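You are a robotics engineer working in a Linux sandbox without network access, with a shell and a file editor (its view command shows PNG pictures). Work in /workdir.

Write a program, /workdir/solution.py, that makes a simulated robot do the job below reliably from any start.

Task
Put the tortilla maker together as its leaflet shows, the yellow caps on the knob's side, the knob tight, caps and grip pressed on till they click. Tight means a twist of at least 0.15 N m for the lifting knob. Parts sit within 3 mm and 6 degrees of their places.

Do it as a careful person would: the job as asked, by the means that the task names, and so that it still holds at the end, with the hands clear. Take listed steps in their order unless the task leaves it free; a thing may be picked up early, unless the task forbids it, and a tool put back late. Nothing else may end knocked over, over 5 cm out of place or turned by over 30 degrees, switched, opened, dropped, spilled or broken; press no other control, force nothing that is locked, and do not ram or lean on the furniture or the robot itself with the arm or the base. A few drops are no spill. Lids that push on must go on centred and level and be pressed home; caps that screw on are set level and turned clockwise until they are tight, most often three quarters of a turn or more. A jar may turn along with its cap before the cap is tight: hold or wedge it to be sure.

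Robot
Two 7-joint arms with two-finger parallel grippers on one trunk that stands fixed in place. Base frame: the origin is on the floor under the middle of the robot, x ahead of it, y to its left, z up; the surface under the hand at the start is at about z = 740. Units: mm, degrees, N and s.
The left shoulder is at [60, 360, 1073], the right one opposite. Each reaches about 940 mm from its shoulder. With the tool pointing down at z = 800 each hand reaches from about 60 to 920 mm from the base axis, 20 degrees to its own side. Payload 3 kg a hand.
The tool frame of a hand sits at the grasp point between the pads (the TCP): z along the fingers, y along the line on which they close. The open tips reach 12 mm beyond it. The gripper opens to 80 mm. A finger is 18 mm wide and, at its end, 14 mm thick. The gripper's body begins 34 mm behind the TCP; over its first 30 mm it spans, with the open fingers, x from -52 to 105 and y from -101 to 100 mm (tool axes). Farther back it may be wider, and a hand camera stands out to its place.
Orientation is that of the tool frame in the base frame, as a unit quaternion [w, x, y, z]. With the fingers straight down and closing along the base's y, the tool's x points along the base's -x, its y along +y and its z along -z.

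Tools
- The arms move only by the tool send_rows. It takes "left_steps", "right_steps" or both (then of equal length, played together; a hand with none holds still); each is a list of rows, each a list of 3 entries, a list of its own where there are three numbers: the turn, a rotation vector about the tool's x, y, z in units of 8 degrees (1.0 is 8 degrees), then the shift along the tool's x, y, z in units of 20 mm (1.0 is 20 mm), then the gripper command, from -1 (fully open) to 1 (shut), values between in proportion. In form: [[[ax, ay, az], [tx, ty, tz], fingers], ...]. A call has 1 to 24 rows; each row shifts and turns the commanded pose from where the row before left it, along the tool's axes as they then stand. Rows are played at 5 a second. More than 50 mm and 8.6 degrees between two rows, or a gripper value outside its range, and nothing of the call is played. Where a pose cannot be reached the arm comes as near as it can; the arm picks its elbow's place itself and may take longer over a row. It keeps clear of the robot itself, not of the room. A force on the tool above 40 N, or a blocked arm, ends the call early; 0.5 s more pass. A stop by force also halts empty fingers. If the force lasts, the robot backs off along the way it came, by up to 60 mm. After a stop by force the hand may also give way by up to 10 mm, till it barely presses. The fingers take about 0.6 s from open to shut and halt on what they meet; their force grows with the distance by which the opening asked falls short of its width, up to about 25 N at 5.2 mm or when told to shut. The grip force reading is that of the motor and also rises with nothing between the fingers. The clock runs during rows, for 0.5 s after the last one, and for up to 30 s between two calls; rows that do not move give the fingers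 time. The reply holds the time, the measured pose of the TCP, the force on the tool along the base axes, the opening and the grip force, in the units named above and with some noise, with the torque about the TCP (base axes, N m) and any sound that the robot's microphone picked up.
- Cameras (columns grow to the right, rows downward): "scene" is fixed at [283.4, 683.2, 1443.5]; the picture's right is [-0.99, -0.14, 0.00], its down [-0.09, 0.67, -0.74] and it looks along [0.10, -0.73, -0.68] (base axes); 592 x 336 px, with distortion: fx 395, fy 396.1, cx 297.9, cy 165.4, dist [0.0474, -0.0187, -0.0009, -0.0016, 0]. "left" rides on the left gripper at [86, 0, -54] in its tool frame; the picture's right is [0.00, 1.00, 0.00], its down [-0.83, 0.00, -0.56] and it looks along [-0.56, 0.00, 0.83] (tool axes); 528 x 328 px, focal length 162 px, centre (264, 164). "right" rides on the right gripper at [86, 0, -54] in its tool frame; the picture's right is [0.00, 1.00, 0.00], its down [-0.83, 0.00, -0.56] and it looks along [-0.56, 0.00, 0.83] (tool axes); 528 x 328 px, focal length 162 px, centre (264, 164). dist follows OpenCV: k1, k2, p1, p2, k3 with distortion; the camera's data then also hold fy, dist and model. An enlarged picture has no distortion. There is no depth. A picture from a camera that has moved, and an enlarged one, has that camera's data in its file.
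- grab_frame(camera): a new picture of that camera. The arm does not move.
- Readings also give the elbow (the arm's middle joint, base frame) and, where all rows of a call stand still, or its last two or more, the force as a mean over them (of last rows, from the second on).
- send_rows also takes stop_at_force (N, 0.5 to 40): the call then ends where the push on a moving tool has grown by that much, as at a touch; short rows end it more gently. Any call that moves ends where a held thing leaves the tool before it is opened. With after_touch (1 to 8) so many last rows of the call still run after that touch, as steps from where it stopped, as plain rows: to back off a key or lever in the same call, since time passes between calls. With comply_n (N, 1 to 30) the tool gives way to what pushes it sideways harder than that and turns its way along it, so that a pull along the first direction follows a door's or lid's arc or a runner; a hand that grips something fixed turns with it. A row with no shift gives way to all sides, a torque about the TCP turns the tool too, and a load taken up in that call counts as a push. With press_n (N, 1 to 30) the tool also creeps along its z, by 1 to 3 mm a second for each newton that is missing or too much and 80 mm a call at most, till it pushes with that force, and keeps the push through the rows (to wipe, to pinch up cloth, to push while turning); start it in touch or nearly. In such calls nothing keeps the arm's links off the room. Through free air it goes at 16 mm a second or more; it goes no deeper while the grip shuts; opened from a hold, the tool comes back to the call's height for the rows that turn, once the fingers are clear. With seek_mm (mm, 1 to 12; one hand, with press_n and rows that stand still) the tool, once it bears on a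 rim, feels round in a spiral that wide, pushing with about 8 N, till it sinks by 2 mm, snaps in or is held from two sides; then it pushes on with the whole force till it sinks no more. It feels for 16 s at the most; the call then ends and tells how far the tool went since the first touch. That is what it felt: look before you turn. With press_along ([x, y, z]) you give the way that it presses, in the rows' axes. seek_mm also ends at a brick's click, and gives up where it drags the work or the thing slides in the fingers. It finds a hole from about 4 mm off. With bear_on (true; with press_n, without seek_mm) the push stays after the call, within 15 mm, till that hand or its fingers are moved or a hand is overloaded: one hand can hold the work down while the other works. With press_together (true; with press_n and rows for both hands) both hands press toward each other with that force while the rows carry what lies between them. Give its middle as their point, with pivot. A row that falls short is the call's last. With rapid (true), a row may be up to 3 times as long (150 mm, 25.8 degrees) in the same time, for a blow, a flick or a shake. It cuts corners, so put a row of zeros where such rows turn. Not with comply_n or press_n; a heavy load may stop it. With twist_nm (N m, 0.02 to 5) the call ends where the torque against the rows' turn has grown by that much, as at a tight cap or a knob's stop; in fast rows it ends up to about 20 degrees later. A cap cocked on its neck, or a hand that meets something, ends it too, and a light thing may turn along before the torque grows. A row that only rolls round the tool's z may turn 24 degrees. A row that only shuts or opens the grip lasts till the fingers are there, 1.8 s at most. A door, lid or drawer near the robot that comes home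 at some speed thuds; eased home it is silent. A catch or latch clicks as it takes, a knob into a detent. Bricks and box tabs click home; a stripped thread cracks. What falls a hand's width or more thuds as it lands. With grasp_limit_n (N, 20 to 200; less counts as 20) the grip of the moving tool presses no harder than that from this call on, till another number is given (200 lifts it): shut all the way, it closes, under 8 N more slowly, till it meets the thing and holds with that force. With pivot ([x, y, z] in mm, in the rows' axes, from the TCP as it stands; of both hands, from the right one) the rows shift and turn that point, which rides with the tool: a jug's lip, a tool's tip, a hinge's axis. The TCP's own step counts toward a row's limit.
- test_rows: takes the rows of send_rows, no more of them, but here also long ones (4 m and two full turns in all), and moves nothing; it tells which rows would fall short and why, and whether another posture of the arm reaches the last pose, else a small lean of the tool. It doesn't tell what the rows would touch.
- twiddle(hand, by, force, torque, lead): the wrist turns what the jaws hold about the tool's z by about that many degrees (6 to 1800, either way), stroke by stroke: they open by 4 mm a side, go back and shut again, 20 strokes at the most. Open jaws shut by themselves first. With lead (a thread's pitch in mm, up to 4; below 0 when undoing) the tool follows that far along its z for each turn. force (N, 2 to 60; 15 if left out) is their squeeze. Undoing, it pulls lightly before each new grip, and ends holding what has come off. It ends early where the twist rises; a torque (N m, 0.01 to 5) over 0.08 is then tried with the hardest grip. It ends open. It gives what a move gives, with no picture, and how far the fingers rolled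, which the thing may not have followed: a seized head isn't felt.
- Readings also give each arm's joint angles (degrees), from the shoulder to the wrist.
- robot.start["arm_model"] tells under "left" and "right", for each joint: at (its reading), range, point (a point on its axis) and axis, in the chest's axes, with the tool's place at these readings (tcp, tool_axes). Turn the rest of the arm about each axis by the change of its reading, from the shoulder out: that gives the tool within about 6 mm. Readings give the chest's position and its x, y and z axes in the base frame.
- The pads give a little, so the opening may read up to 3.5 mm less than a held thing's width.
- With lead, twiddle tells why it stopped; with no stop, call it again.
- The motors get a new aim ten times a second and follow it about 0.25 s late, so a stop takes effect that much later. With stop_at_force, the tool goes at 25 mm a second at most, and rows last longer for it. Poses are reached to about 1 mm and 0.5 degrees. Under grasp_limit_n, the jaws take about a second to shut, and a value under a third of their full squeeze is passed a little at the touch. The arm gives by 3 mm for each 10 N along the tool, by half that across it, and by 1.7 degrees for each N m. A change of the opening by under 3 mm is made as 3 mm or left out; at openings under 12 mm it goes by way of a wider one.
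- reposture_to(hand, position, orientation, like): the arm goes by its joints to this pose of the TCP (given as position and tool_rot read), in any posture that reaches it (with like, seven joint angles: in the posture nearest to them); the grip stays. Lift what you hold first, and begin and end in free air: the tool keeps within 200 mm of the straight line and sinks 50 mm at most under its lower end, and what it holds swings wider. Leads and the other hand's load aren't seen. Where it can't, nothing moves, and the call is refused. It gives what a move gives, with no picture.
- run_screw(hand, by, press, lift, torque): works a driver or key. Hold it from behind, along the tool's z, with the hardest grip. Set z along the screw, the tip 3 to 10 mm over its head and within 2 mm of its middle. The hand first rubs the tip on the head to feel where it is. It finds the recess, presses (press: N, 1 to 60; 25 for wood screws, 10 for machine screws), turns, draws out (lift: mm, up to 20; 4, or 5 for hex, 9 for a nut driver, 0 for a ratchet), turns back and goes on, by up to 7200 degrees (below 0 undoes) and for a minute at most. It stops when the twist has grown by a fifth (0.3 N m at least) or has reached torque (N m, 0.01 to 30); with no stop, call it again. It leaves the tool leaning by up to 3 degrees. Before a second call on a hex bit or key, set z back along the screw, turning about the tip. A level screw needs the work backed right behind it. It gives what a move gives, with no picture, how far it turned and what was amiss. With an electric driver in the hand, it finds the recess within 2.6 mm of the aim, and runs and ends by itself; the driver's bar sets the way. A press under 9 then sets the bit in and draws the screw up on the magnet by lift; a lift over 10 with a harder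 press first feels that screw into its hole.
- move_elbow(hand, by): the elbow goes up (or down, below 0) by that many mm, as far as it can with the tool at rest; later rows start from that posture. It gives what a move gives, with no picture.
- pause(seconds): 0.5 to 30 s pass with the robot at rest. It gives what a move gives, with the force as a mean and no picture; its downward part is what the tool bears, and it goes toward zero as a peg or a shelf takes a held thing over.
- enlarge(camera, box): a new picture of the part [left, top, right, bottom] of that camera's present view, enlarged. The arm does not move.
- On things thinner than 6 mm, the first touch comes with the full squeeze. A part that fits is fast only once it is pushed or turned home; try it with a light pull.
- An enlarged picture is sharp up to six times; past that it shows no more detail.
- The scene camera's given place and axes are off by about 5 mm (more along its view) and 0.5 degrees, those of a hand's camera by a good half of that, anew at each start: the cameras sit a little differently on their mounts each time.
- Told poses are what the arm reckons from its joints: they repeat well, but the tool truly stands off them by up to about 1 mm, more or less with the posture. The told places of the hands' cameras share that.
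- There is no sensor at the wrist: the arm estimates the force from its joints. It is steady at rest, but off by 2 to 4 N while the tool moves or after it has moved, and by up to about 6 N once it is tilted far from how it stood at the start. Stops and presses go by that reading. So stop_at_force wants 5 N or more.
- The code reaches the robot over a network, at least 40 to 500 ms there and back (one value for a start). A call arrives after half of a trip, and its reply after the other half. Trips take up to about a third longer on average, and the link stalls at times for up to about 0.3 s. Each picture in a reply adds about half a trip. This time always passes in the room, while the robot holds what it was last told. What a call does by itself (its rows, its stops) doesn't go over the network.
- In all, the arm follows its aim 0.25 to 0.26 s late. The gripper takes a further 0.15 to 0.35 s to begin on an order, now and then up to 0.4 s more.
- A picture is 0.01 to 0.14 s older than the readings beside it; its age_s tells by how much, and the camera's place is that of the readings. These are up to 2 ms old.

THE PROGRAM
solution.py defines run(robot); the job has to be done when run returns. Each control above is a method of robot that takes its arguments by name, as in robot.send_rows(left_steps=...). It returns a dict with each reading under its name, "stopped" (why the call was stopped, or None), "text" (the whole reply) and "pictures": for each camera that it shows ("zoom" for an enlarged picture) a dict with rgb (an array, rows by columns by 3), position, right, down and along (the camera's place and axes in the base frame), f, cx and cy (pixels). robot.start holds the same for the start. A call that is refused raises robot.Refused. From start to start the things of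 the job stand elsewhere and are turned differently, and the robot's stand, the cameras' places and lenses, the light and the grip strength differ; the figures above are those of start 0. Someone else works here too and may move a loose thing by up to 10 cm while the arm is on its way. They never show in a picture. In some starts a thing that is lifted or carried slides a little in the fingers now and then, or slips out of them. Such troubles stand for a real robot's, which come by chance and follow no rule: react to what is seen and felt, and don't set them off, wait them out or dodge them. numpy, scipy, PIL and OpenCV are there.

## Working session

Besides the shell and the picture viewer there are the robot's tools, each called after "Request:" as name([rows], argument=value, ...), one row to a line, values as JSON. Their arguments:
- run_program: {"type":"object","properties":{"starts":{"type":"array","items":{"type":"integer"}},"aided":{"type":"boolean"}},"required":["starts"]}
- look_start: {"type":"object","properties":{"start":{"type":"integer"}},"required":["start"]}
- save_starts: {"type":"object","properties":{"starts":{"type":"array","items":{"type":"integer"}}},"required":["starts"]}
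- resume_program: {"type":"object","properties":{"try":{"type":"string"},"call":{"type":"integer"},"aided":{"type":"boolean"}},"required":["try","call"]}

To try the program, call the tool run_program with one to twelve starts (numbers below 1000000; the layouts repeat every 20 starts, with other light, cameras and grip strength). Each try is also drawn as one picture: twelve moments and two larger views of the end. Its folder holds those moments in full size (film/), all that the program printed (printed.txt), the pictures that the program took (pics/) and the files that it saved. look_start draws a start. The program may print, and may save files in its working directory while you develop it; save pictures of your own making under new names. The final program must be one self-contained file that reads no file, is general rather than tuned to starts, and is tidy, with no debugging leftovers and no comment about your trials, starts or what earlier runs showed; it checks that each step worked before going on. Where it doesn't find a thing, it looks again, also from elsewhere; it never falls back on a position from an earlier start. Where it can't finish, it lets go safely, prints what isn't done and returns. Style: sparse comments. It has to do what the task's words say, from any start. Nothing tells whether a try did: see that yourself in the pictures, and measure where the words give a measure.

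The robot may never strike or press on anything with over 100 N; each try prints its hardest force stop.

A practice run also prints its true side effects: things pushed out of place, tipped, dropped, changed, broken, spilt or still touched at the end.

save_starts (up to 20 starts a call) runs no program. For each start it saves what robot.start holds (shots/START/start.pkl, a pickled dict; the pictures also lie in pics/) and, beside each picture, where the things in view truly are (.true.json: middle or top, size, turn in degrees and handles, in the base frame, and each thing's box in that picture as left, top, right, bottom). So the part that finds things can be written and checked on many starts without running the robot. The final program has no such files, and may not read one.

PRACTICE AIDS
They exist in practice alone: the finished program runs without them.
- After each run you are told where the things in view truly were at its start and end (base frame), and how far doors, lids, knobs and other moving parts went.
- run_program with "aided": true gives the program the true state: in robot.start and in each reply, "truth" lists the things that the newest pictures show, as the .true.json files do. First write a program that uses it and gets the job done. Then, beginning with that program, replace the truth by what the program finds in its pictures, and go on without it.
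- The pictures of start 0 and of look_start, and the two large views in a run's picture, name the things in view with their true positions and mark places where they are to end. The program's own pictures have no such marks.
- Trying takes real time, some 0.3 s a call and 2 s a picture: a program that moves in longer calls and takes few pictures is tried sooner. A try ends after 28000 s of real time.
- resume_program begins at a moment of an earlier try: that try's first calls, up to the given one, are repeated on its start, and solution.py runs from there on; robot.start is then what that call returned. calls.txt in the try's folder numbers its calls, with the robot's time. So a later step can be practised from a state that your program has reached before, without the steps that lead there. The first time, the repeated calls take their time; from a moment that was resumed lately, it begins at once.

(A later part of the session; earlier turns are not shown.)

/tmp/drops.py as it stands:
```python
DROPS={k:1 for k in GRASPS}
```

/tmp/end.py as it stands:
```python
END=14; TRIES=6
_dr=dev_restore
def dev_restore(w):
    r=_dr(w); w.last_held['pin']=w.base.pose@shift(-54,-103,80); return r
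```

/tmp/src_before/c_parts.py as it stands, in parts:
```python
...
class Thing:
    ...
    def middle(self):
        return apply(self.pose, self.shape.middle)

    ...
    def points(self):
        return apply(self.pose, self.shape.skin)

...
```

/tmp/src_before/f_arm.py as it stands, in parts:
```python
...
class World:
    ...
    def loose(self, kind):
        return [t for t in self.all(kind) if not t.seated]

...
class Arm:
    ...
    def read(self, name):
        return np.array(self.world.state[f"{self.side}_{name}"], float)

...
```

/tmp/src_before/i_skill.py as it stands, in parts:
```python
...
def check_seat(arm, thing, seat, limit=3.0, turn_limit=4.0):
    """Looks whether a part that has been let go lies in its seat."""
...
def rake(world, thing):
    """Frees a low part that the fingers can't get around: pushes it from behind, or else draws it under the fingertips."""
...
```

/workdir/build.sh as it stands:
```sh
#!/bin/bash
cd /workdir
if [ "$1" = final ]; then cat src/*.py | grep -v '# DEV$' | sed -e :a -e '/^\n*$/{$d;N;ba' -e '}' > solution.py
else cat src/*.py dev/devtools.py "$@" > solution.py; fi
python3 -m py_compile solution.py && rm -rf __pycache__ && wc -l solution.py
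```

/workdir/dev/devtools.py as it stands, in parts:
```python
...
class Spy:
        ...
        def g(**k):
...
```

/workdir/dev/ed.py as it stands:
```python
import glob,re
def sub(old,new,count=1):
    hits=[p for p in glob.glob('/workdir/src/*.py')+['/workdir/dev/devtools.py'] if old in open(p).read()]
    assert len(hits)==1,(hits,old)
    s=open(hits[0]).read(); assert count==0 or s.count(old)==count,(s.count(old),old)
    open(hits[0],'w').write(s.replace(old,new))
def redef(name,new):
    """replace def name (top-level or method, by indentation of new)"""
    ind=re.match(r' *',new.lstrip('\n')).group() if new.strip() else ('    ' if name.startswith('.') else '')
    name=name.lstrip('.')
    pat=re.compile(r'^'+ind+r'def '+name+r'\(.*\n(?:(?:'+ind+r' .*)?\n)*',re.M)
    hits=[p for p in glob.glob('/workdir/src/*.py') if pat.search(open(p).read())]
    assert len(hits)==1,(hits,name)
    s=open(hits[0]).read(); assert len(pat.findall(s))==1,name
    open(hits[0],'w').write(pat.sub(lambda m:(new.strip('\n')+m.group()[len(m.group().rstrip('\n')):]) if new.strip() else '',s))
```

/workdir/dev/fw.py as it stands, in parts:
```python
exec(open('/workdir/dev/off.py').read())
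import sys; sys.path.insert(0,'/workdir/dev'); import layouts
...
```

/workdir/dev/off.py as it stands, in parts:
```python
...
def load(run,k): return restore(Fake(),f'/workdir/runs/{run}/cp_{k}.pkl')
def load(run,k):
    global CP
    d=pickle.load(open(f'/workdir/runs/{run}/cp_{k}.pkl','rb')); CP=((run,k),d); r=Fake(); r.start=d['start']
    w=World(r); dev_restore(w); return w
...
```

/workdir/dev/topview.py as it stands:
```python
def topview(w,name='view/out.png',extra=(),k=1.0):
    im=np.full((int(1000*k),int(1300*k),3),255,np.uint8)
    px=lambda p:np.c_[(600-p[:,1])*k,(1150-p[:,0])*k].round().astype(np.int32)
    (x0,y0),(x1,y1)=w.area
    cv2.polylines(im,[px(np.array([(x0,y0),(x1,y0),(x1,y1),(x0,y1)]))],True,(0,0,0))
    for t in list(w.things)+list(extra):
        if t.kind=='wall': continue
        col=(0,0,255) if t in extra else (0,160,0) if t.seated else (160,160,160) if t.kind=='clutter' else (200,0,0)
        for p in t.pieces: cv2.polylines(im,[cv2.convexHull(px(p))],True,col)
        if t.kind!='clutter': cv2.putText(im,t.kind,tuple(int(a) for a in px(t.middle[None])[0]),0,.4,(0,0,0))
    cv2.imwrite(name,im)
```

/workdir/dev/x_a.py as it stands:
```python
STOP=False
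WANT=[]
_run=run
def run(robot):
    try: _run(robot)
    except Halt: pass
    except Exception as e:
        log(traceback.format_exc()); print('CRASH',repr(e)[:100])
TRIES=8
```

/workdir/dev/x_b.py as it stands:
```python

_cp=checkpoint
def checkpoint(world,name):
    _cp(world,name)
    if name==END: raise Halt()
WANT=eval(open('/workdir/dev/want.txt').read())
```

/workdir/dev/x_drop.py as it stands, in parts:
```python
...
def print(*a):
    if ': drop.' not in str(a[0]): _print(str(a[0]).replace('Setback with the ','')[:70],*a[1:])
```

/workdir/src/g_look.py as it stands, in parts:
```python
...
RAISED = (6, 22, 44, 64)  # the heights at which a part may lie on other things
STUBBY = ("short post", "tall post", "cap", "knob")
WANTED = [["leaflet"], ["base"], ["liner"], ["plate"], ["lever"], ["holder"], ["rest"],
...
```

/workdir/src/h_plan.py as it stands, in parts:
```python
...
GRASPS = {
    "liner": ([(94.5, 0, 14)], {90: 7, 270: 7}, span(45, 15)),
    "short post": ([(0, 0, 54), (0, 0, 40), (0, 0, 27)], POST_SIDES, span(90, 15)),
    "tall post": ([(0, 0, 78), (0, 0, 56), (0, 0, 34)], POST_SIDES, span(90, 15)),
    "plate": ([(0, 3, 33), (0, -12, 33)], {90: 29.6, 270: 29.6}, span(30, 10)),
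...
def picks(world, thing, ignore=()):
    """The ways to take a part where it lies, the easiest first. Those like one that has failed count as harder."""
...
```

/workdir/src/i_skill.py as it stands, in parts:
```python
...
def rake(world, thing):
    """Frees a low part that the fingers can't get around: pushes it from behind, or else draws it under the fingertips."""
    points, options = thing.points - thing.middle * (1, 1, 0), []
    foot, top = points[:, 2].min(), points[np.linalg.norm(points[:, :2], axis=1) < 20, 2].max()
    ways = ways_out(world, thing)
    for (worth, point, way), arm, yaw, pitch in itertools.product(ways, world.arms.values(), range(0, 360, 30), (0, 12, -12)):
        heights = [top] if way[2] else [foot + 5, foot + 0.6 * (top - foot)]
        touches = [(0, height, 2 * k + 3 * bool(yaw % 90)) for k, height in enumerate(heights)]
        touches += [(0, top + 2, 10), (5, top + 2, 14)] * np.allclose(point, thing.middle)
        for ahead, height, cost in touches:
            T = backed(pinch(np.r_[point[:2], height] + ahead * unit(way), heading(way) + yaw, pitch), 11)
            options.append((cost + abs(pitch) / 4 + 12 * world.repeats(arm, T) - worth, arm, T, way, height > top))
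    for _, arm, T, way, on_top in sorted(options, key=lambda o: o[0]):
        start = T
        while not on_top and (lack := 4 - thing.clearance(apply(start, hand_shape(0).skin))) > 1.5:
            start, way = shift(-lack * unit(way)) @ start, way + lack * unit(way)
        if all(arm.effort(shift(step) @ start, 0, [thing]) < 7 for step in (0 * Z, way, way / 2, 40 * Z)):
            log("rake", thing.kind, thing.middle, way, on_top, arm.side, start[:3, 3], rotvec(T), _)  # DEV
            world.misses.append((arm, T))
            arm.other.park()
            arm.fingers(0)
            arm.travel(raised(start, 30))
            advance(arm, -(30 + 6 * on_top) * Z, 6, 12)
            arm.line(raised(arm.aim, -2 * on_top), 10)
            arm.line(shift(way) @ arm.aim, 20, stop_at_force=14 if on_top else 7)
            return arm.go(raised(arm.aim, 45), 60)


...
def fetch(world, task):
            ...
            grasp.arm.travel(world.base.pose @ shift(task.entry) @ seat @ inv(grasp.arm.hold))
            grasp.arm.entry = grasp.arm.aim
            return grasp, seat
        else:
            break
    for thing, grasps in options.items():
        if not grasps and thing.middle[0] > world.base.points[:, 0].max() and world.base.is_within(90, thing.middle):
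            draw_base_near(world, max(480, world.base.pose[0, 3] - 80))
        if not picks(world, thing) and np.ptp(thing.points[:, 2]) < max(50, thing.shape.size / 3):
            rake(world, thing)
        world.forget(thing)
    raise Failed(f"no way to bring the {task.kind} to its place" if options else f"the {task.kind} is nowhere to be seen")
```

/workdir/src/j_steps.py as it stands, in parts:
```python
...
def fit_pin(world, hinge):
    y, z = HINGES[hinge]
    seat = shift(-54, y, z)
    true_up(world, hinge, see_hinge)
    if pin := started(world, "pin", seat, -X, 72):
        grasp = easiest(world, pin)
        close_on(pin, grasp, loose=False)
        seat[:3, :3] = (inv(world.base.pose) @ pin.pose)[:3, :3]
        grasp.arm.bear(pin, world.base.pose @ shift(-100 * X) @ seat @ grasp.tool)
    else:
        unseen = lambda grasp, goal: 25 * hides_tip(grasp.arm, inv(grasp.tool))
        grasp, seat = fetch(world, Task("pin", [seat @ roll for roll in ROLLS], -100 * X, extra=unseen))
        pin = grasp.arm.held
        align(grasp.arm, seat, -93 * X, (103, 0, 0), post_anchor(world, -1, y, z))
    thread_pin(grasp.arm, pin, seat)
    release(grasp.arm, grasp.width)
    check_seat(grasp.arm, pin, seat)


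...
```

```bash
cd /workdir && cat > /tmp/e.py <<'E'
from ed import *
sub('[(0, 0, 54), (0, 0, 40), (0, 0, 27)]','[(0, 0, z) for z in (54, 40, 27, 60)]')
sub('[(0, 0, 78), (0, 0, 56), (0, 0, 34)]','[(0, 0, z) for z in (78, 56, 34, 84)]')
sub('"liner": ([(94.5, 0, 14)]','"liner": ([(94.5, 0, 15)]')
sub('check_seat(grasp.arm, pin, seat)','check_seat(grasp.arm, pin, seat, 4.5)')
sub('''        if not picks(world, thing) and np.ptp(thing.points[:, 2]) < max(50, thing.shape.size / 3):
''','''        if not picks(world, thing):
''')
sub('Frees a low part that','Frees a part that')
E
PYTHONPATH=dev python3 /tmp/e.py; cat > /tmp/a.py <<'E'
exec(open('dev/off.py').read())
w=load('064_start265','f419')
for k,t in enumerate(w.things):
    if t.kind=='clutter' and 90<t.shape.size<100: w.things[k]=Thing('tall post',t.pose)
t=[t for t in w.loose('tall post') if t.middle[1]<0][0]
print([(g.arm.side,round(g.cost,1),g.tool[:3,3]) for g in picks(w,t)[:3]])
class Stop(Exception): pass
def log(*a):
    print(*a)
    if a[0]=='rake': raise Stop
for kind in ('tall post','short post'):
    u=Thing(kind,t.pose); w.things[w.things.index(t)]=u; t=u
    try: print(rake(w,t))
    except Stop: pass
E
python3 /tmp/a.py | cut -c1-250
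```

```text
[('right', np.float64(10.0), array([ 0.  ,  2.07, 91.73])), ('left', np.float64(10.6), array([ 0.  ,  2.07, 91.73])), ('left', np.float64(10.6), array([ 0.  ,  2.07, 91.73]))]
rake tall post [556.65 -63.31 783.64] [-90.32   0.     0.  ] False left [612.74 -55.16 805.2 ] [127.28 127.28  -0.  ] -65.5
rake short post [552.34 -66.56 772.93] [-85.04 -22.79   0.  ] False left [601.81 -49.45 792.34] [109.58 142.8   -0.  ] -65.5
```

```bash
cd /workdir && echo "[('064_start265','f364',5)]" > dev/want.txt; echo "END=7" > /tmp/end.py; ./build.sh dev/x_a.py dev/x_b.py /tmp/end.py
```

```text
2523 solution.py
```

Request:
resume_program(try="064_start265", call=364)

```text
start 265: the program ran to its end; ended at 802 s after 184 calls; force stops 0; side effects: none; picture: runs/065_start265/film.png
truly, at the start (base frame, mm): tortilla maker base middle [727.0, -55.0, 752.0], turned 90.0 degrees; press liner middle [755.0, -259.0, 751.0], turned 153.0 degrees; short press post middle [602.0, 132.0, 755.0], turned -98.0 degrees; short press post middle [484.0, -81.0, 773.0], turned -72.0 degrees; tall press post middle [537.0, -82.0, 785.0], turned -28.0 degrees; tall press post middle [621.0, 284.0, 785.0], turned 9.0 degrees; pressing plate middle [744.0, 137.0, 762.0], turned -87.0 degrees; press lever middle [796.0, 298.0, 751.0], turned -83.0 degrees; hinge pin middle [492.0, -253.0, 755.0], turned 12.0 degrees; hinge pin middle [531.0, -245.0, 755.0], turned 12.0 degrees; lifting knob middle [668.0, -405.0, 754.0], turned 125.0 degrees; pin cap middle [509.0, -342.0, 755.0], turned 12.0 degrees; pin cap middle [548.0, -334.0, 755.0], turned 12.0 degrees; lever grip middle [579.0, -274.0, 759.0], turned 12.0 degrees; post holder middle [523.0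, 129.0, 750.0], turned -104.0 degrees; pin rest middle [541.0, -282.0, 747.0], turned -78.0 degrees
truly, at the end (base frame, mm): tortilla maker base middle [690.0, -57.0, 752.0], turned 90.0 degrees; press liner middle [690.0, -42.0, 771.0], turned 90.0 degrees; short press post middle [587.0, -82.0, 781.0], turned -91.0 degrees; short press post middle [587.0, -30.0, 781.0], turned 90.0 degrees; tall press post middle [792.0, -83.0, 793.0], turned 90.0 degrees; tall press post middle [793.0, -31.0, 793.0], turned -90.0 degrees; pressing plate middle [744.0, 137.0, 762.0], turned -87.0 degrees; press lever middle [796.0, 298.0, 751.0], turned -83.0 degrees; hinge pin middle [492.0, -253.0, 755.0], turned 12.0 degrees; hinge pin middle [531.0, -245.0, 755.0], turned 12.0 degrees; lifting knob middle [668.0, -405.0, 754.0], turned 125.0 degrees; pin cap middle [509.0, -342.0, 755.0], turned 12.0 degrees; pin cap middle [548.0, -334.0, 755.0], turned 12.0 degrees; lever grip middle [579.0, -274.0, 759.0], turned 12.0 degrees; tortilla maker leaflet middle [983.0, -124.0, 873.0], turned -88.0 degrees; post holder middle [523.0, 129.0, 750.0], turned -104.0 degrees
Setback with the second tall post: the tall post slipped out of the fingers.
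461 the tall post slipped out of the fingers
```

```bash
cd /workdir && echo "DROPS={k:1 for k in ('pin','cap','grip','knob')}" > /tmp/drops.py; ./build.sh dev/x_a.py dev/x_drop.py /tmp/drops.py
```

```text
2554 solution.py
```

Request:
run_program(starts=[200,202,206,207,211,214,217,218], aided=true)

```text
start 200: the program ran to its end; ended at 2401 s after 1516 calls; force stops 0; side effects: none; picture: runs/066_start200/film.png
truly, at the start (base frame, mm): tortilla maker base middle [455.0, -65.0, 752.0], turned -90.0 degrees; press liner middle [485.0, -307.0, 751.0], turned 86.0 degrees; short press post middle [302.0, 307.0, 773.0], turned 173.0 degrees; short press post middle [275.0, -84.0, 773.0], turned 129.0 degrees; tall press post middle [257.0, 96.0, 785.0], turned -10.0 degrees; tall press post middle [672.0, 70.0, 785.0], turned -20.0 degrees; pressing plate middle [496.0, 143.0, 762.0], turned -90.0 degrees; press lever middle [542.0, 279.0, 751.0], turned -100.0 degrees; hinge pin middle [283.0, -242.0, 755.0], turned -4.0 degrees; hinge pin middle [323.0, -245.0, 755.0], turned -4.0 degrees; lifting knob middle [332.0, -429.0, 754.0], turned 81.0 degrees; pin cap middle [274.0, -332.0, 755.0], turned -5.0 degrees; pin cap middle [314.0, -335.0, 755.0], turned -5.0 degrees; lever grip middle [361.0, -287.0, 759.0], turned -5.0 degrees; pin rest middle [322.0, -284.0, 747.0], turned -95.0 degrees; tortilla maker leaflet middle [804.0, -41.0, 873.0], turned -91.0 degrees
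truly, at the end (base frame, mm): tortilla maker base middle [455.0, -65.0, 752.0], turned -90.0 degrees; press liner middle [455.0, -79.0, 771.0], turned -90.0 degrees; short press post middle [558.0, -91.0, 781.0], turned 90.0 degrees; short press post middle [557.0, -39.0, 781.0], turned -90.0 degrees; tall press post middle [352.0, -91.0, 793.0], turned 90.0 degrees; tall press post middle [352.0, -39.0, 793.0], turned -90.0 degrees; pressing plate middle [469.0, -65.0, 786.0], turned -90.0 degrees; press lever middle [471.0, -65.0, 820.0], turned -90.0 degrees; hinge pin middle [557.0, -63.0, 797.0], turned 1.0 degrees; hinge pin middle [352.0, -62.0, 820.0], turned 180.0 degrees; lifting knob middle [404.0, -121.0, 798.0], turned -8.0 degrees; pin cap middle [557.0, -111.0, 797.0], turned -179.0 degrees; pin cap middle [352.0, -111.0, 820.0], turned 0.0 degrees; lever grip middle [610.0, -66.0, 820.0], turned -90.0 degrees
plate's pin: the pin slipped out of the fingers.
second cap: the left arm did not arrive (None).
grip: the grip slipped out of the fingers.

start 202: the program ran to its end; ended at 2117 s after 1495 calls; force stops 0; side effects: none; picture: runs/066_start202/film.png
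truly, at the start (base frame, mm): tortilla maker base middle [665.0, -51.0, 752.0], turned -90.0 degrees; press liner middle [768.0, -261.0, 751.0], turned -85.0 degrees; short press post middle [483.0, 287.0, 773.0], turned 69.0 degrees; short press post middle [447.0, 193.0, 773.0], turned 173.0 degrees; tall press post middle [850.0, 9.0, 785.0], turned -162.0 degrees; tall press post middle [481.0, -119.0, 785.0], turned -23.0 degrees; pressing plate middle [736.0, 155.0, 762.0], turned -97.0 degrees; press lever middle [712.0, 310.0, 751.0], turned -93.0 degrees; hinge pin middle [518.0, -257.0, 755.0], turned -2.0 degrees; hinge pin middle [558.0, -259.0, 755.0], turned -2.0 degrees; lifting knob middle [529.0, -454.0, 754.0], turned 6.0 degrees; pin cap middle [513.0, -347.0, 755.0], turned -3.0 degrees; pin cap middle [553.0, -349.0, 755.0], turned -3.0 degrees; lever grip middle [598.0, -299.0, 759.0], turned -2.0 degrees; post holder middle [530.0, 147.0, 750.0], turned -90.0 degrees; pin rest middle [558.0, -297.0, 747.0], turned -93.0 degrees
truly, at the end (base frame, mm): tortilla maker base middle [570.0, -48.0, 752.0], turned -87.0 degrees; press liner middle [572.0, -62.0, 771.0], turned -87.0 degrees; short press post middle [672.0, -17.0, 781.0], turned -87.0 degrees; short press post middle [675.0, -69.0, 781.0], turned -87.0 degrees; tall press post middle [469.0, -79.0, 793.0], turned 93.0 degrees; tall press post middle [466.0, -27.0, 793.0], turned 93.0 degrees; pressing plate middle [588.0, -47.0, 786.0], turned -87.0 degrees; press lever middle [586.0, -47.0, 820.0], turned -87.0 degrees; hinge pin middle [467.0, -50.0, 820.0], turned 3.0 degrees; hinge pin middle [674.0, -40.0, 797.0], turned -177.0 degrees; lifting knob middle [525.0,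 -105.0, 798.0], turned 10.0 degrees; pin cap middle [677.0, -89.0, 797.0], turned -177.0 degrees; pin cap middle [470.0, -99.0, 820.0], turned -177.0 degrees; lever grip middle [725.0, -40.0, 820.0], turned 93.0 degrees
second cap: something has been moved.
second cap: the cap does not lie as it did.
grip: no way to bring the grip to its place.

start 206: the program ran to its end; ended at 1392 s after 1042 calls; force stops 0; side effects: none; picture: runs/066_start206/film.png
truly, at the start (base frame, mm): tortilla maker base middle [509.0, -61.0, 752.0], turned 89.0 degrees; press liner middle [643.0, -317.0, 751.0], turned -93.0 degrees; short press post middle [429.0, 328.0, 773.0], turned -139.0 degrees; short press post middle [500.0, 248.0, 755.0], turned 94.0 degrees; tall press post middle [374.0, 133.0, 785.0], turned -174.0 degrees; tall press post middle [630.0, 349.0, 785.0], turned -38.0 degrees; pressing plate middle [622.0, 139.0, 762.0], turned -101.0 degrees; press lever middle [608.0, 280.0, 751.0], turned -86.0 degrees; hinge pin middle [410.0, -298.0, 755.0], turned -3.0 degrees; hinge pin middle [450.0, -300.0, 755.0], turned -3.0 degrees; lifting knob middle [721.0, -453.0, 754.0], turned 81.0 degrees; pin cap middle [404.0, -388.0, 755.0], turned -4.0 degrees; pin cap middle [444.0, -391.0, 755.0], turned -4.0 degrees; lever grip middle [489.0, -341.0, 759.0], turned -3.0 degrees; pin rest middle [450.0, -339.0, 747.0], turned -93.0 degrees; post holder middle [430.0, 147.0, 750.0], turned -90.0 degrees
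truly, at the end (base frame, mm): tortilla maker base middle [509.0, -61.0, 752.0], turned 89.0 degrees; press liner middle [510.0, -48.0, 771.0], turned 89.0 degrees; short press post middle [407.0, -33.0, 781.0], turned 89.0 degrees; short press post middle [406.0, -86.0, 781.0], turned -91.0 degrees; tall press post middle [613.0, -37.0, 793.0], turned 89.0 degrees; tall press post middle [612.0, -89.0, 793.0], turned 89.0 degrees; pressing plate middle [494.0, -60.0, 786.0], turned 89.0 degrees; press lever middle [639.0, -339.0, 751.0], turned 150.0 degrees; hinge pin middle [407.0, -63.0, 796.0], turned 178.0 degrees; hinge pin middle [479.0, -190.0, 747.0], turned 134.0 degrees; lifting knob middle [610.0, -65.0, 778.0], turned -47.0 degrees; pin cap middle [404.0, -388.0, 755.0], turned -3.0 degrees; pin cap middle [444.0, -391.0, 755.0], turned -3.0 degrees; lever grip middle [489.0, -341.0, 759.0], turned -3.0 degrees
truly, parts that move: brown carton right wall turns from 90 (shut) to 0 (open) degrees: 2 at the start, 2 to 2 on the way, 2 at the end; brown carton right bottom flap turns from 90 (shut) to 0 (open) degrees: -0 at the start, -0 to -0 on the way, -0 at the end
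knob: no way to bring the knob to its place.
knob: no way to bring the knob to its place.
knob: no way to bring the knob to its place.
knob: the knob does not lie as it did.
knob: no way to bring the knob to its place.
knob: no way to bring the knob to its place.
knob: no way to bring the knob to its place.
knob: no way to bring the knob to its place.
Not done: the knob, straightening the plate, the lever, the lever's pi

start 207: the program ran to its end; ended at 3334 s after 1899 calls; force stops 1, the hardest at 40 N; side effects: none; picture: runs/066_start207/film.png
truly, at the start (base frame, mm): tortilla maker base middle [654.0, -82.0, 752.0], turned -83.0 degrees; press liner middle [735.0, -284.0, 751.0], turned -90.0 degrees; short press post middle [476.0, -142.0, 773.0], turned 66.0 degrees; short press post middle [617.0, 383.0, 773.0], turned 30.0 degrees; tall press post middle [450.0, 287.0, 785.0], turned 23.0 degrees; tall press post middle [451.0, 72.0, 785.0], turned 145.0 degrees; pressing plate middle [708.0, 144.0, 762.0], turned 177.0 degrees; press lever middle [747.0, 294.0, 751.0], turned -94.0 degrees; hinge pin middle [497.0, -306.0, 755.0], turned 17.0 degrees; hinge pin middle [536.0, -294.0, 755.0], turned 17.0 degrees; lifting knob middle [802.0, -403.0, 754.0], turned 39.0 degrees; pin cap middle [523.0, -393.0, 755.0], turned 17.0 degrees; pin cap middle [561.0, -381.0, 755.0], turned 17.0 degrees; lever grip middle [586.0, -319.0, 759.0], turned 17.0 degrees; pin rest middle [549.0, -331.0, 747.0], turned -73.0 degrees; post holder middle [530.0, 147.0, 750.0], turned -90.0 degrees
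truly, at the end (base frame, mm): tortilla maker base middle [580.0, -84.0, 752.0], turned -80.0 degrees; press liner middle [583.0, -98.0, 771.0], turned -80.0 degrees; short press post middle [677.0, -42.0, 781.0], turned -80.0 degrees; short press post middle [686.0, -93.0, 781.0], turned -80.0 degrees; tall press post middle [482.0, -127.0, 793.0], turned -80.0 degrees; tall press post middle [474.0, -76.0, 793.0], turned -81.0 degrees; pressing plate middle [597.0, -82.0, 786.0], turned -81.0 degrees; press lever middle [595.0, -82.0, 820.0], turned -81.0 degrees; hinge pin middle [478.0, -98.0, 820.0], turned -171.0 degrees; hinge pin middle [682.0, -65.0, 797.0], turned 10.0 degrees; lifting knob middle [541.0, -147.0, 798.0], turned -24.0 degrees; pin cap middle [486.0, -146.0, 820.0], turned -171.0 degrees; pin cap middle [690.0, -113.0, 797.0], turned 10.0 degrees; lever grip middle [733.0, -60.0, 820.0], turned 99.0 degrees
plate's pin: the pin slipped out of the fingers.
plate's pin: the pin slipped out of the fingers.
plate's pin: no way to bring the pin to its place.
second cap: no way to bring the cap to its place.
second cap: the cap does not lie as it did.
grip: no way to bring the grip to its place.

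start 211: the program ran to its end; ended at 2940 s after 1943 calls; force stops 0; side effects: none; picture: runs/066_start211/film.png
truly, at the start (base frame, mm): tortilla maker base middle [550.0, -62.0, 752.0], turned -91.0 degrees; press liner middle [642.0, -289.0, 751.0], turned -91.0 degrees; short press post middle [385.0, -214.0, 773.0], turned 25.0 degrees; short press post middle [389.0, -147.0, 773.0], turned 31.0 degrees; tall press post middle [368.0, 217.0, 785.0], turned -119.0 degrees; tall press post middle [388.0, 302.0, 785.0], turned -149.0 degrees; pressing plate middle [634.0, 138.0, 762.0], turned -91.0 degrees; press lever middle [664.0, 275.0, 751.0], turned -79.0 degrees; hinge pin middle [436.0, -300.0, 755.0], turned 0.0 degrees; hinge pin middle [476.0, -301.0, 755.0], turned 0.0 degrees; lifting knob middle [371.0, -386.0, 754.0], turned -142.0 degrees; pin cap middle [433.0, -391.0, 755.0], turned -1.0 degrees; pin cap middle [473.0, -391.0, 755.0], turned -1.0 degrees; lever grip middle [516.0, -340.0, 759.0], turned -1.0 degrees; pin rest middle [477.0, -339.0, 747.0], turned -91.0 degrees; post holder middle [430.0, 147.0, 750.0], turned -90.0 degrees
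truly, at the end (base frame, mm): tortilla maker base middle [550.0, -62.0, 752.0], turned -91.0 degrees; press liner middle [549.0, -76.0, 771.0], turned -90.0 degrees; short press post middle [653.0, -89.0, 781.0], turned 89.0 degrees; short press post middle [653.0, -37.0, 781.0], turned -90.0 degrees; tall press post middle [447.0, -87.0, 793.0], turned 89.0 degrees; tall press post middle [447.0, -35.0, 793.0], turned 89.0 degrees; pressing plate middle [566.0, -62.0, 786.0], turned -91.0 degrees; press lever middle [566.0, -63.0, 820.0], turned -90.0 degrees; hinge pin middle [447.0, -58.0, 820.0], turned -1.0 degrees; hinge pin middle [653.0, -60.0, 796.0], turned -1.0 degrees; lifting knob middle [500.0, -116.0, 798.0], turned 52.0 degrees; pin cap middle [653.0, -108.0, 796.0], turned -1.0 degrees; pin cap middle [447.0, -107.0, 820.0], turned -1.0 degrees; lever grip middle [705.0, -64.0, 820.0], turned -90.0 degrees
second short post: the short post slipped out of the fingers.
knob: something has been moved.
knob: no way to bring the knob to its place.
knob: no way to bring the knob to its place.
knob: no way to bring the knob to its place.
knob: the knob does not lie as it did.
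lever: the lever slipped out of the fingers.
lever's pin: no way to bring the pin to its place.
lever's pin: the pin slipped out of the fingers.
lever's pin: no way to bring the pin to its place.

start 214: the program ran to its end; ended at 2439 s after 1834 calls; force stops 0; side effects: none; picture: runs/066_start214/film.png
truly, at the start (base frame, mm): tortilla maker base middle [548.0, -140.0, 752.0], turned -88.0 degrees; press liner middle [698.0, -350.0, 751.0], turned -93.0 degrees; short press post middle [382.0, 64.0, 773.0], turned 56.0 degrees; short press post middle [345.0, 170.0, 773.0], turned 23.0 degrees; tall press post middle [466.0, -16.0, 785.0], turned -41.0 degrees; tall press post middle [377.0, -171.0, 785.0], turned 113.0 degrees; pressing plate middle [604.0, 89.0, 762.0], turned -92.0 degrees; press lever middle [602.0, 287.0, 751.0], turned -116.0 degrees; hinge pin middle [388.0, -342.0, 755.0], turned -4.0 degrees; hinge pin middle [428.0, -345.0, 755.0], turned -4.0 degrees; lifting knob middle [485.0, -533.0, 754.0], turned 45.0 degrees; pin cap middle [380.0, -432.0, 755.0], turned -4.0 degrees; pin cap middle [420.0, -435.0, 755.0], turned -4.0 degrees; lever grip middle [466.0, -386.0, 759.0], turned -4.0 degrees; pin rest middle [427.0, -383.0, 747.0], turned -94.0 degrees; post holder middle [430.0, 97.0, 750.0], turned -90.0 degrees
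truly, at the end (base frame, mm): tortilla maker base middle [548.0, -140.0, 752.0], turned -88.0 degrees; press liner middle [548.0, -154.0, 771.0], turned -88.0 degrees; short press post middle [650.0, -111.0, 781.0], turned -88.0 degrees; short press post middle [652.0, -163.0, 781.0], turned 92.0 degrees; tall press post middle [445.0, -118.0, 793.0], turned 92.0 degrees; tall press post middle [446.0, -170.0, 793.0], turned 92.0 degrees; pressing plate middle [563.0, -140.0, 786.0], turned -88.0 degrees; press lever middle [564.0, -139.0, 820.0], turned -88.0 degrees; hinge pin middle [445.0, -141.0, 820.0], turned -178.0 degrees; hinge pin middle [651.0, -134.0, 796.0], turned -178.0 degrees; lifting knob middle [499.0, -197.0, 798.0], turned 150.0 degrees; pin cap middle [447.0, -190.0, 820.0], turned -178.0 degrees; pin cap middle [652.0, -183.0, 796.0], turned 2.0 degrees; lever grip middle [703.0, -135.0, 820.0], turned 92.0 degrees
truly, parts that move: brown carton right bottom flap turns from 90 (shut) to 0 (open) degrees: -0 at the start, -0 to -0 on the way, -0 at the end
knob: the knob does not lie as it did.
first cap: the cap does not lie as it did.
second cap: the cap does not lie as it did.
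second cap: no way to bring the cap to its place.
second cap: the cap does not lie as it did.
second cap: the cap does not lie as it did.
second cap: the cap does not lie as it did.
grip: the base is not where it was.

start 217: the program ran to its end; ended at 1573 s after 1511 calls; force stops 0; side effects: none; picture: runs/066_start217/film.png
truly, at the start (base frame, mm): tortilla maker base middle [396.0, -76.0, 752.0], turned -95.0 degrees; press liner middle [537.0, -383.0, 751.0], turned -105.0 degrees; short press post middle [579.0, -72.0, 773.0], turned -95.0 degrees; short press post middle [205.0, 260.0, 773.0], turned -98.0 degrees; tall press post middle [217.0, 41.0, 785.0], turned -59.0 degrees; tall press post middle [601.0, 356.0, 785.0], turned -47.0 degrees; pressing plate middle [497.0, 154.0, 762.0], turned -98.0 degrees; press lever middle [331.0, 324.0, 751.0], turned -89.0 degrees; hinge pin middle [293.0, -265.0, 755.0], turned -6.0 degrees; hinge pin middle [333.0, -270.0, 755.0], turned -6.0 degrees; lifting knob middle [230.0, -164.0, 754.0], turned 155.0 degrees; pin cap middle [281.0, -355.0, 755.0], turned -7.0 degrees; pin cap middle [321.0, -360.0, 755.0], turned -7.0 degrees; lever grip middle [369.0, -313.0, 759.0], turned -7.0 degrees; tortilla maker leaflet middle [743.0, -33.0, 873.0], turned -89.0 degrees; post holder middle [280.0, 147.0, 750.0], turned -90.0 degrees
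truly, at the end (base frame, mm): tortilla maker base middle [396.0, -76.0, 752.0], turned -94.0 degrees; press liner middle [395.0, -90.0, 771.0], turned -94.0 degrees; short press post middle [501.0, -58.0, 781.0], turned 86.0 degrees; short press post middle [497.0, -110.0, 781.0], turned -94.0 degrees; tall press post middle [292.0, -95.0, 793.0], turned -94.0 degrees; tall press post middle [295.0, -43.0, 793.0], turned -95.0 degrees; pressing plate middle [413.0, -77.0, 786.0], turned -94.0 degrees; press lever middle [411.0, -79.0, 820.0], turned -94.0 degrees; hinge pin middle [500.0, -81.0, 796.0], turned 176.0 degrees; hinge pin middle [294.0, -66.0, 820.0], turned -2.0 degrees; lifting knob middle [343.0, -127.0, 798.0], turned 178.0 degrees; pin cap middle [483.0, -19.0, 793.0], turned -84.0 degrees; pin cap middle [321.0, -360.0, 755.0], turned -7.0 degrees; lever grip middle [369.0, -313.0, 759.0], turned -7.0 degrees
second short post: the fingers missed the short post.
lever: the lever slipped out of the fingers.
first cap: no way to bring the cap to its place.
first cap: no way to bring the cap to its place.
first cap: no way to bring the cap to its place.
first cap: no way to bring the cap to its place.
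first cap: no way to bring the cap to its place.
first cap: no way to bring the cap to its place.
first cap: no way to bring the cap to its place.
first cap: no way to bring the cap to its place.
Not done: the first cap, the second cap, the grip, straightening the l

start 218: the program ran to its end; ended at 2384 s after 1898 calls; force stops 0; side effects: tortilla grip on the floor; picture: runs/066_start218/film.png
truly, at the start (base frame, mm): tortilla maker base middle [631.0, -56.0, 752.0], turned 92.0 degrees; press liner middle [741.0, -256.0, 751.0], turned -82.0 degrees; short press post middle [465.0, 102.0, 773.0], turned -131.0 degrees; short press post middle [775.0, 356.0, 773.0], turned 178.0 degrees; tall press post middle [807.0, -115.0, 785.0], turned -144.0 degrees; tall press post middle [472.0, 225.0, 785.0], turned 157.0 degrees; pressing plate middle [691.0, 166.0, 762.0], turned -94.0 degrees; press lever middle [699.0, 287.0, 751.0], turned -90.0 degrees; hinge pin middle [515.0, -246.0, 755.0], turned 9.0 degrees; hinge pin middle [555.0, -240.0, 755.0], turned 9.0 degrees; lifting knob middle [686.0, -414.0, 754.0], turned -32.0 degrees; pin cap middle [527.0, -335.0, 755.0], turned 8.0 degrees; pin cap middle [567.0, -330.0, 755.0], turned 8.0 degrees; lever grip middle [601.0, -272.0, 759.0], turned 8.0 degrees; post holder middle [530.0, 147.0, 750.0], turned -90.0 degrees; pin rest middle [563.0, -278.0, 747.0], turned -82.0 degrees
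truly, at the end (base frame, mm): tortilla maker base middle [629.0, -49.0, 752.0], turned 88.0 degrees; press liner middle [629.0, -36.0, 771.0], turned 88.0 degrees; short press post middle [526.0, -72.0, 781.0], turned -92.0 degrees; short press post middle [527.0, -20.0, 781.0], turned 88.0 degrees; tall press post middle [732.0, -78.0, 793.0], turned -92.0 degrees; tall press post middle [734.0, -26.0, 793.0], turned 88.0 degrees; pressing plate middle [614.0, -49.0, 786.0], turned 88.0 degrees; press lever middle [616.0, -47.0, 820.0], turned 88.0 degrees; hinge pin middle [527.0, -48.0, 796.0], turned -2.0 degrees; hinge pin middle [734.0, -54.0, 820.0], turned 178.0 degrees; lifting knob middle [681.0, 4.0, 798.0], turned -51.0 degrees; pin cap middle [528.0, 1.0, 796.0], turned -2.0 degrees; pin cap middle [735.0, -6.0, 820.0], turned 178.0 degrees; lever grip middle [698.0, -152.0, 13.0], turned -48.0 degrees
truly, parts that move: brown carton right wall turns from 90 (shut) to 0 (open) degrees: 2 at the start, 2 to 2 on the way, 2 at the end; brown carton right bottom flap turns from 90 (shut) to 0 (open) degrees: -0 at the start, -0 to -0 on the way, -0 at the end
plate's pin: the pin does not go through.
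knob: no way to bring the knob to its place.
grip: the grip does not lie as it did.
grip: the grip is nowhere to be seen.
grip: the fingers missed the grip.
grip: the grip does not lie as it did.
grip: the grip does not lie as it did.
grip: the fingers missed the grip.
grip: the grip does not lie as it did.
grip: the grip is nowhere to be seen.
Not done: the grip, straightening the lever.
```

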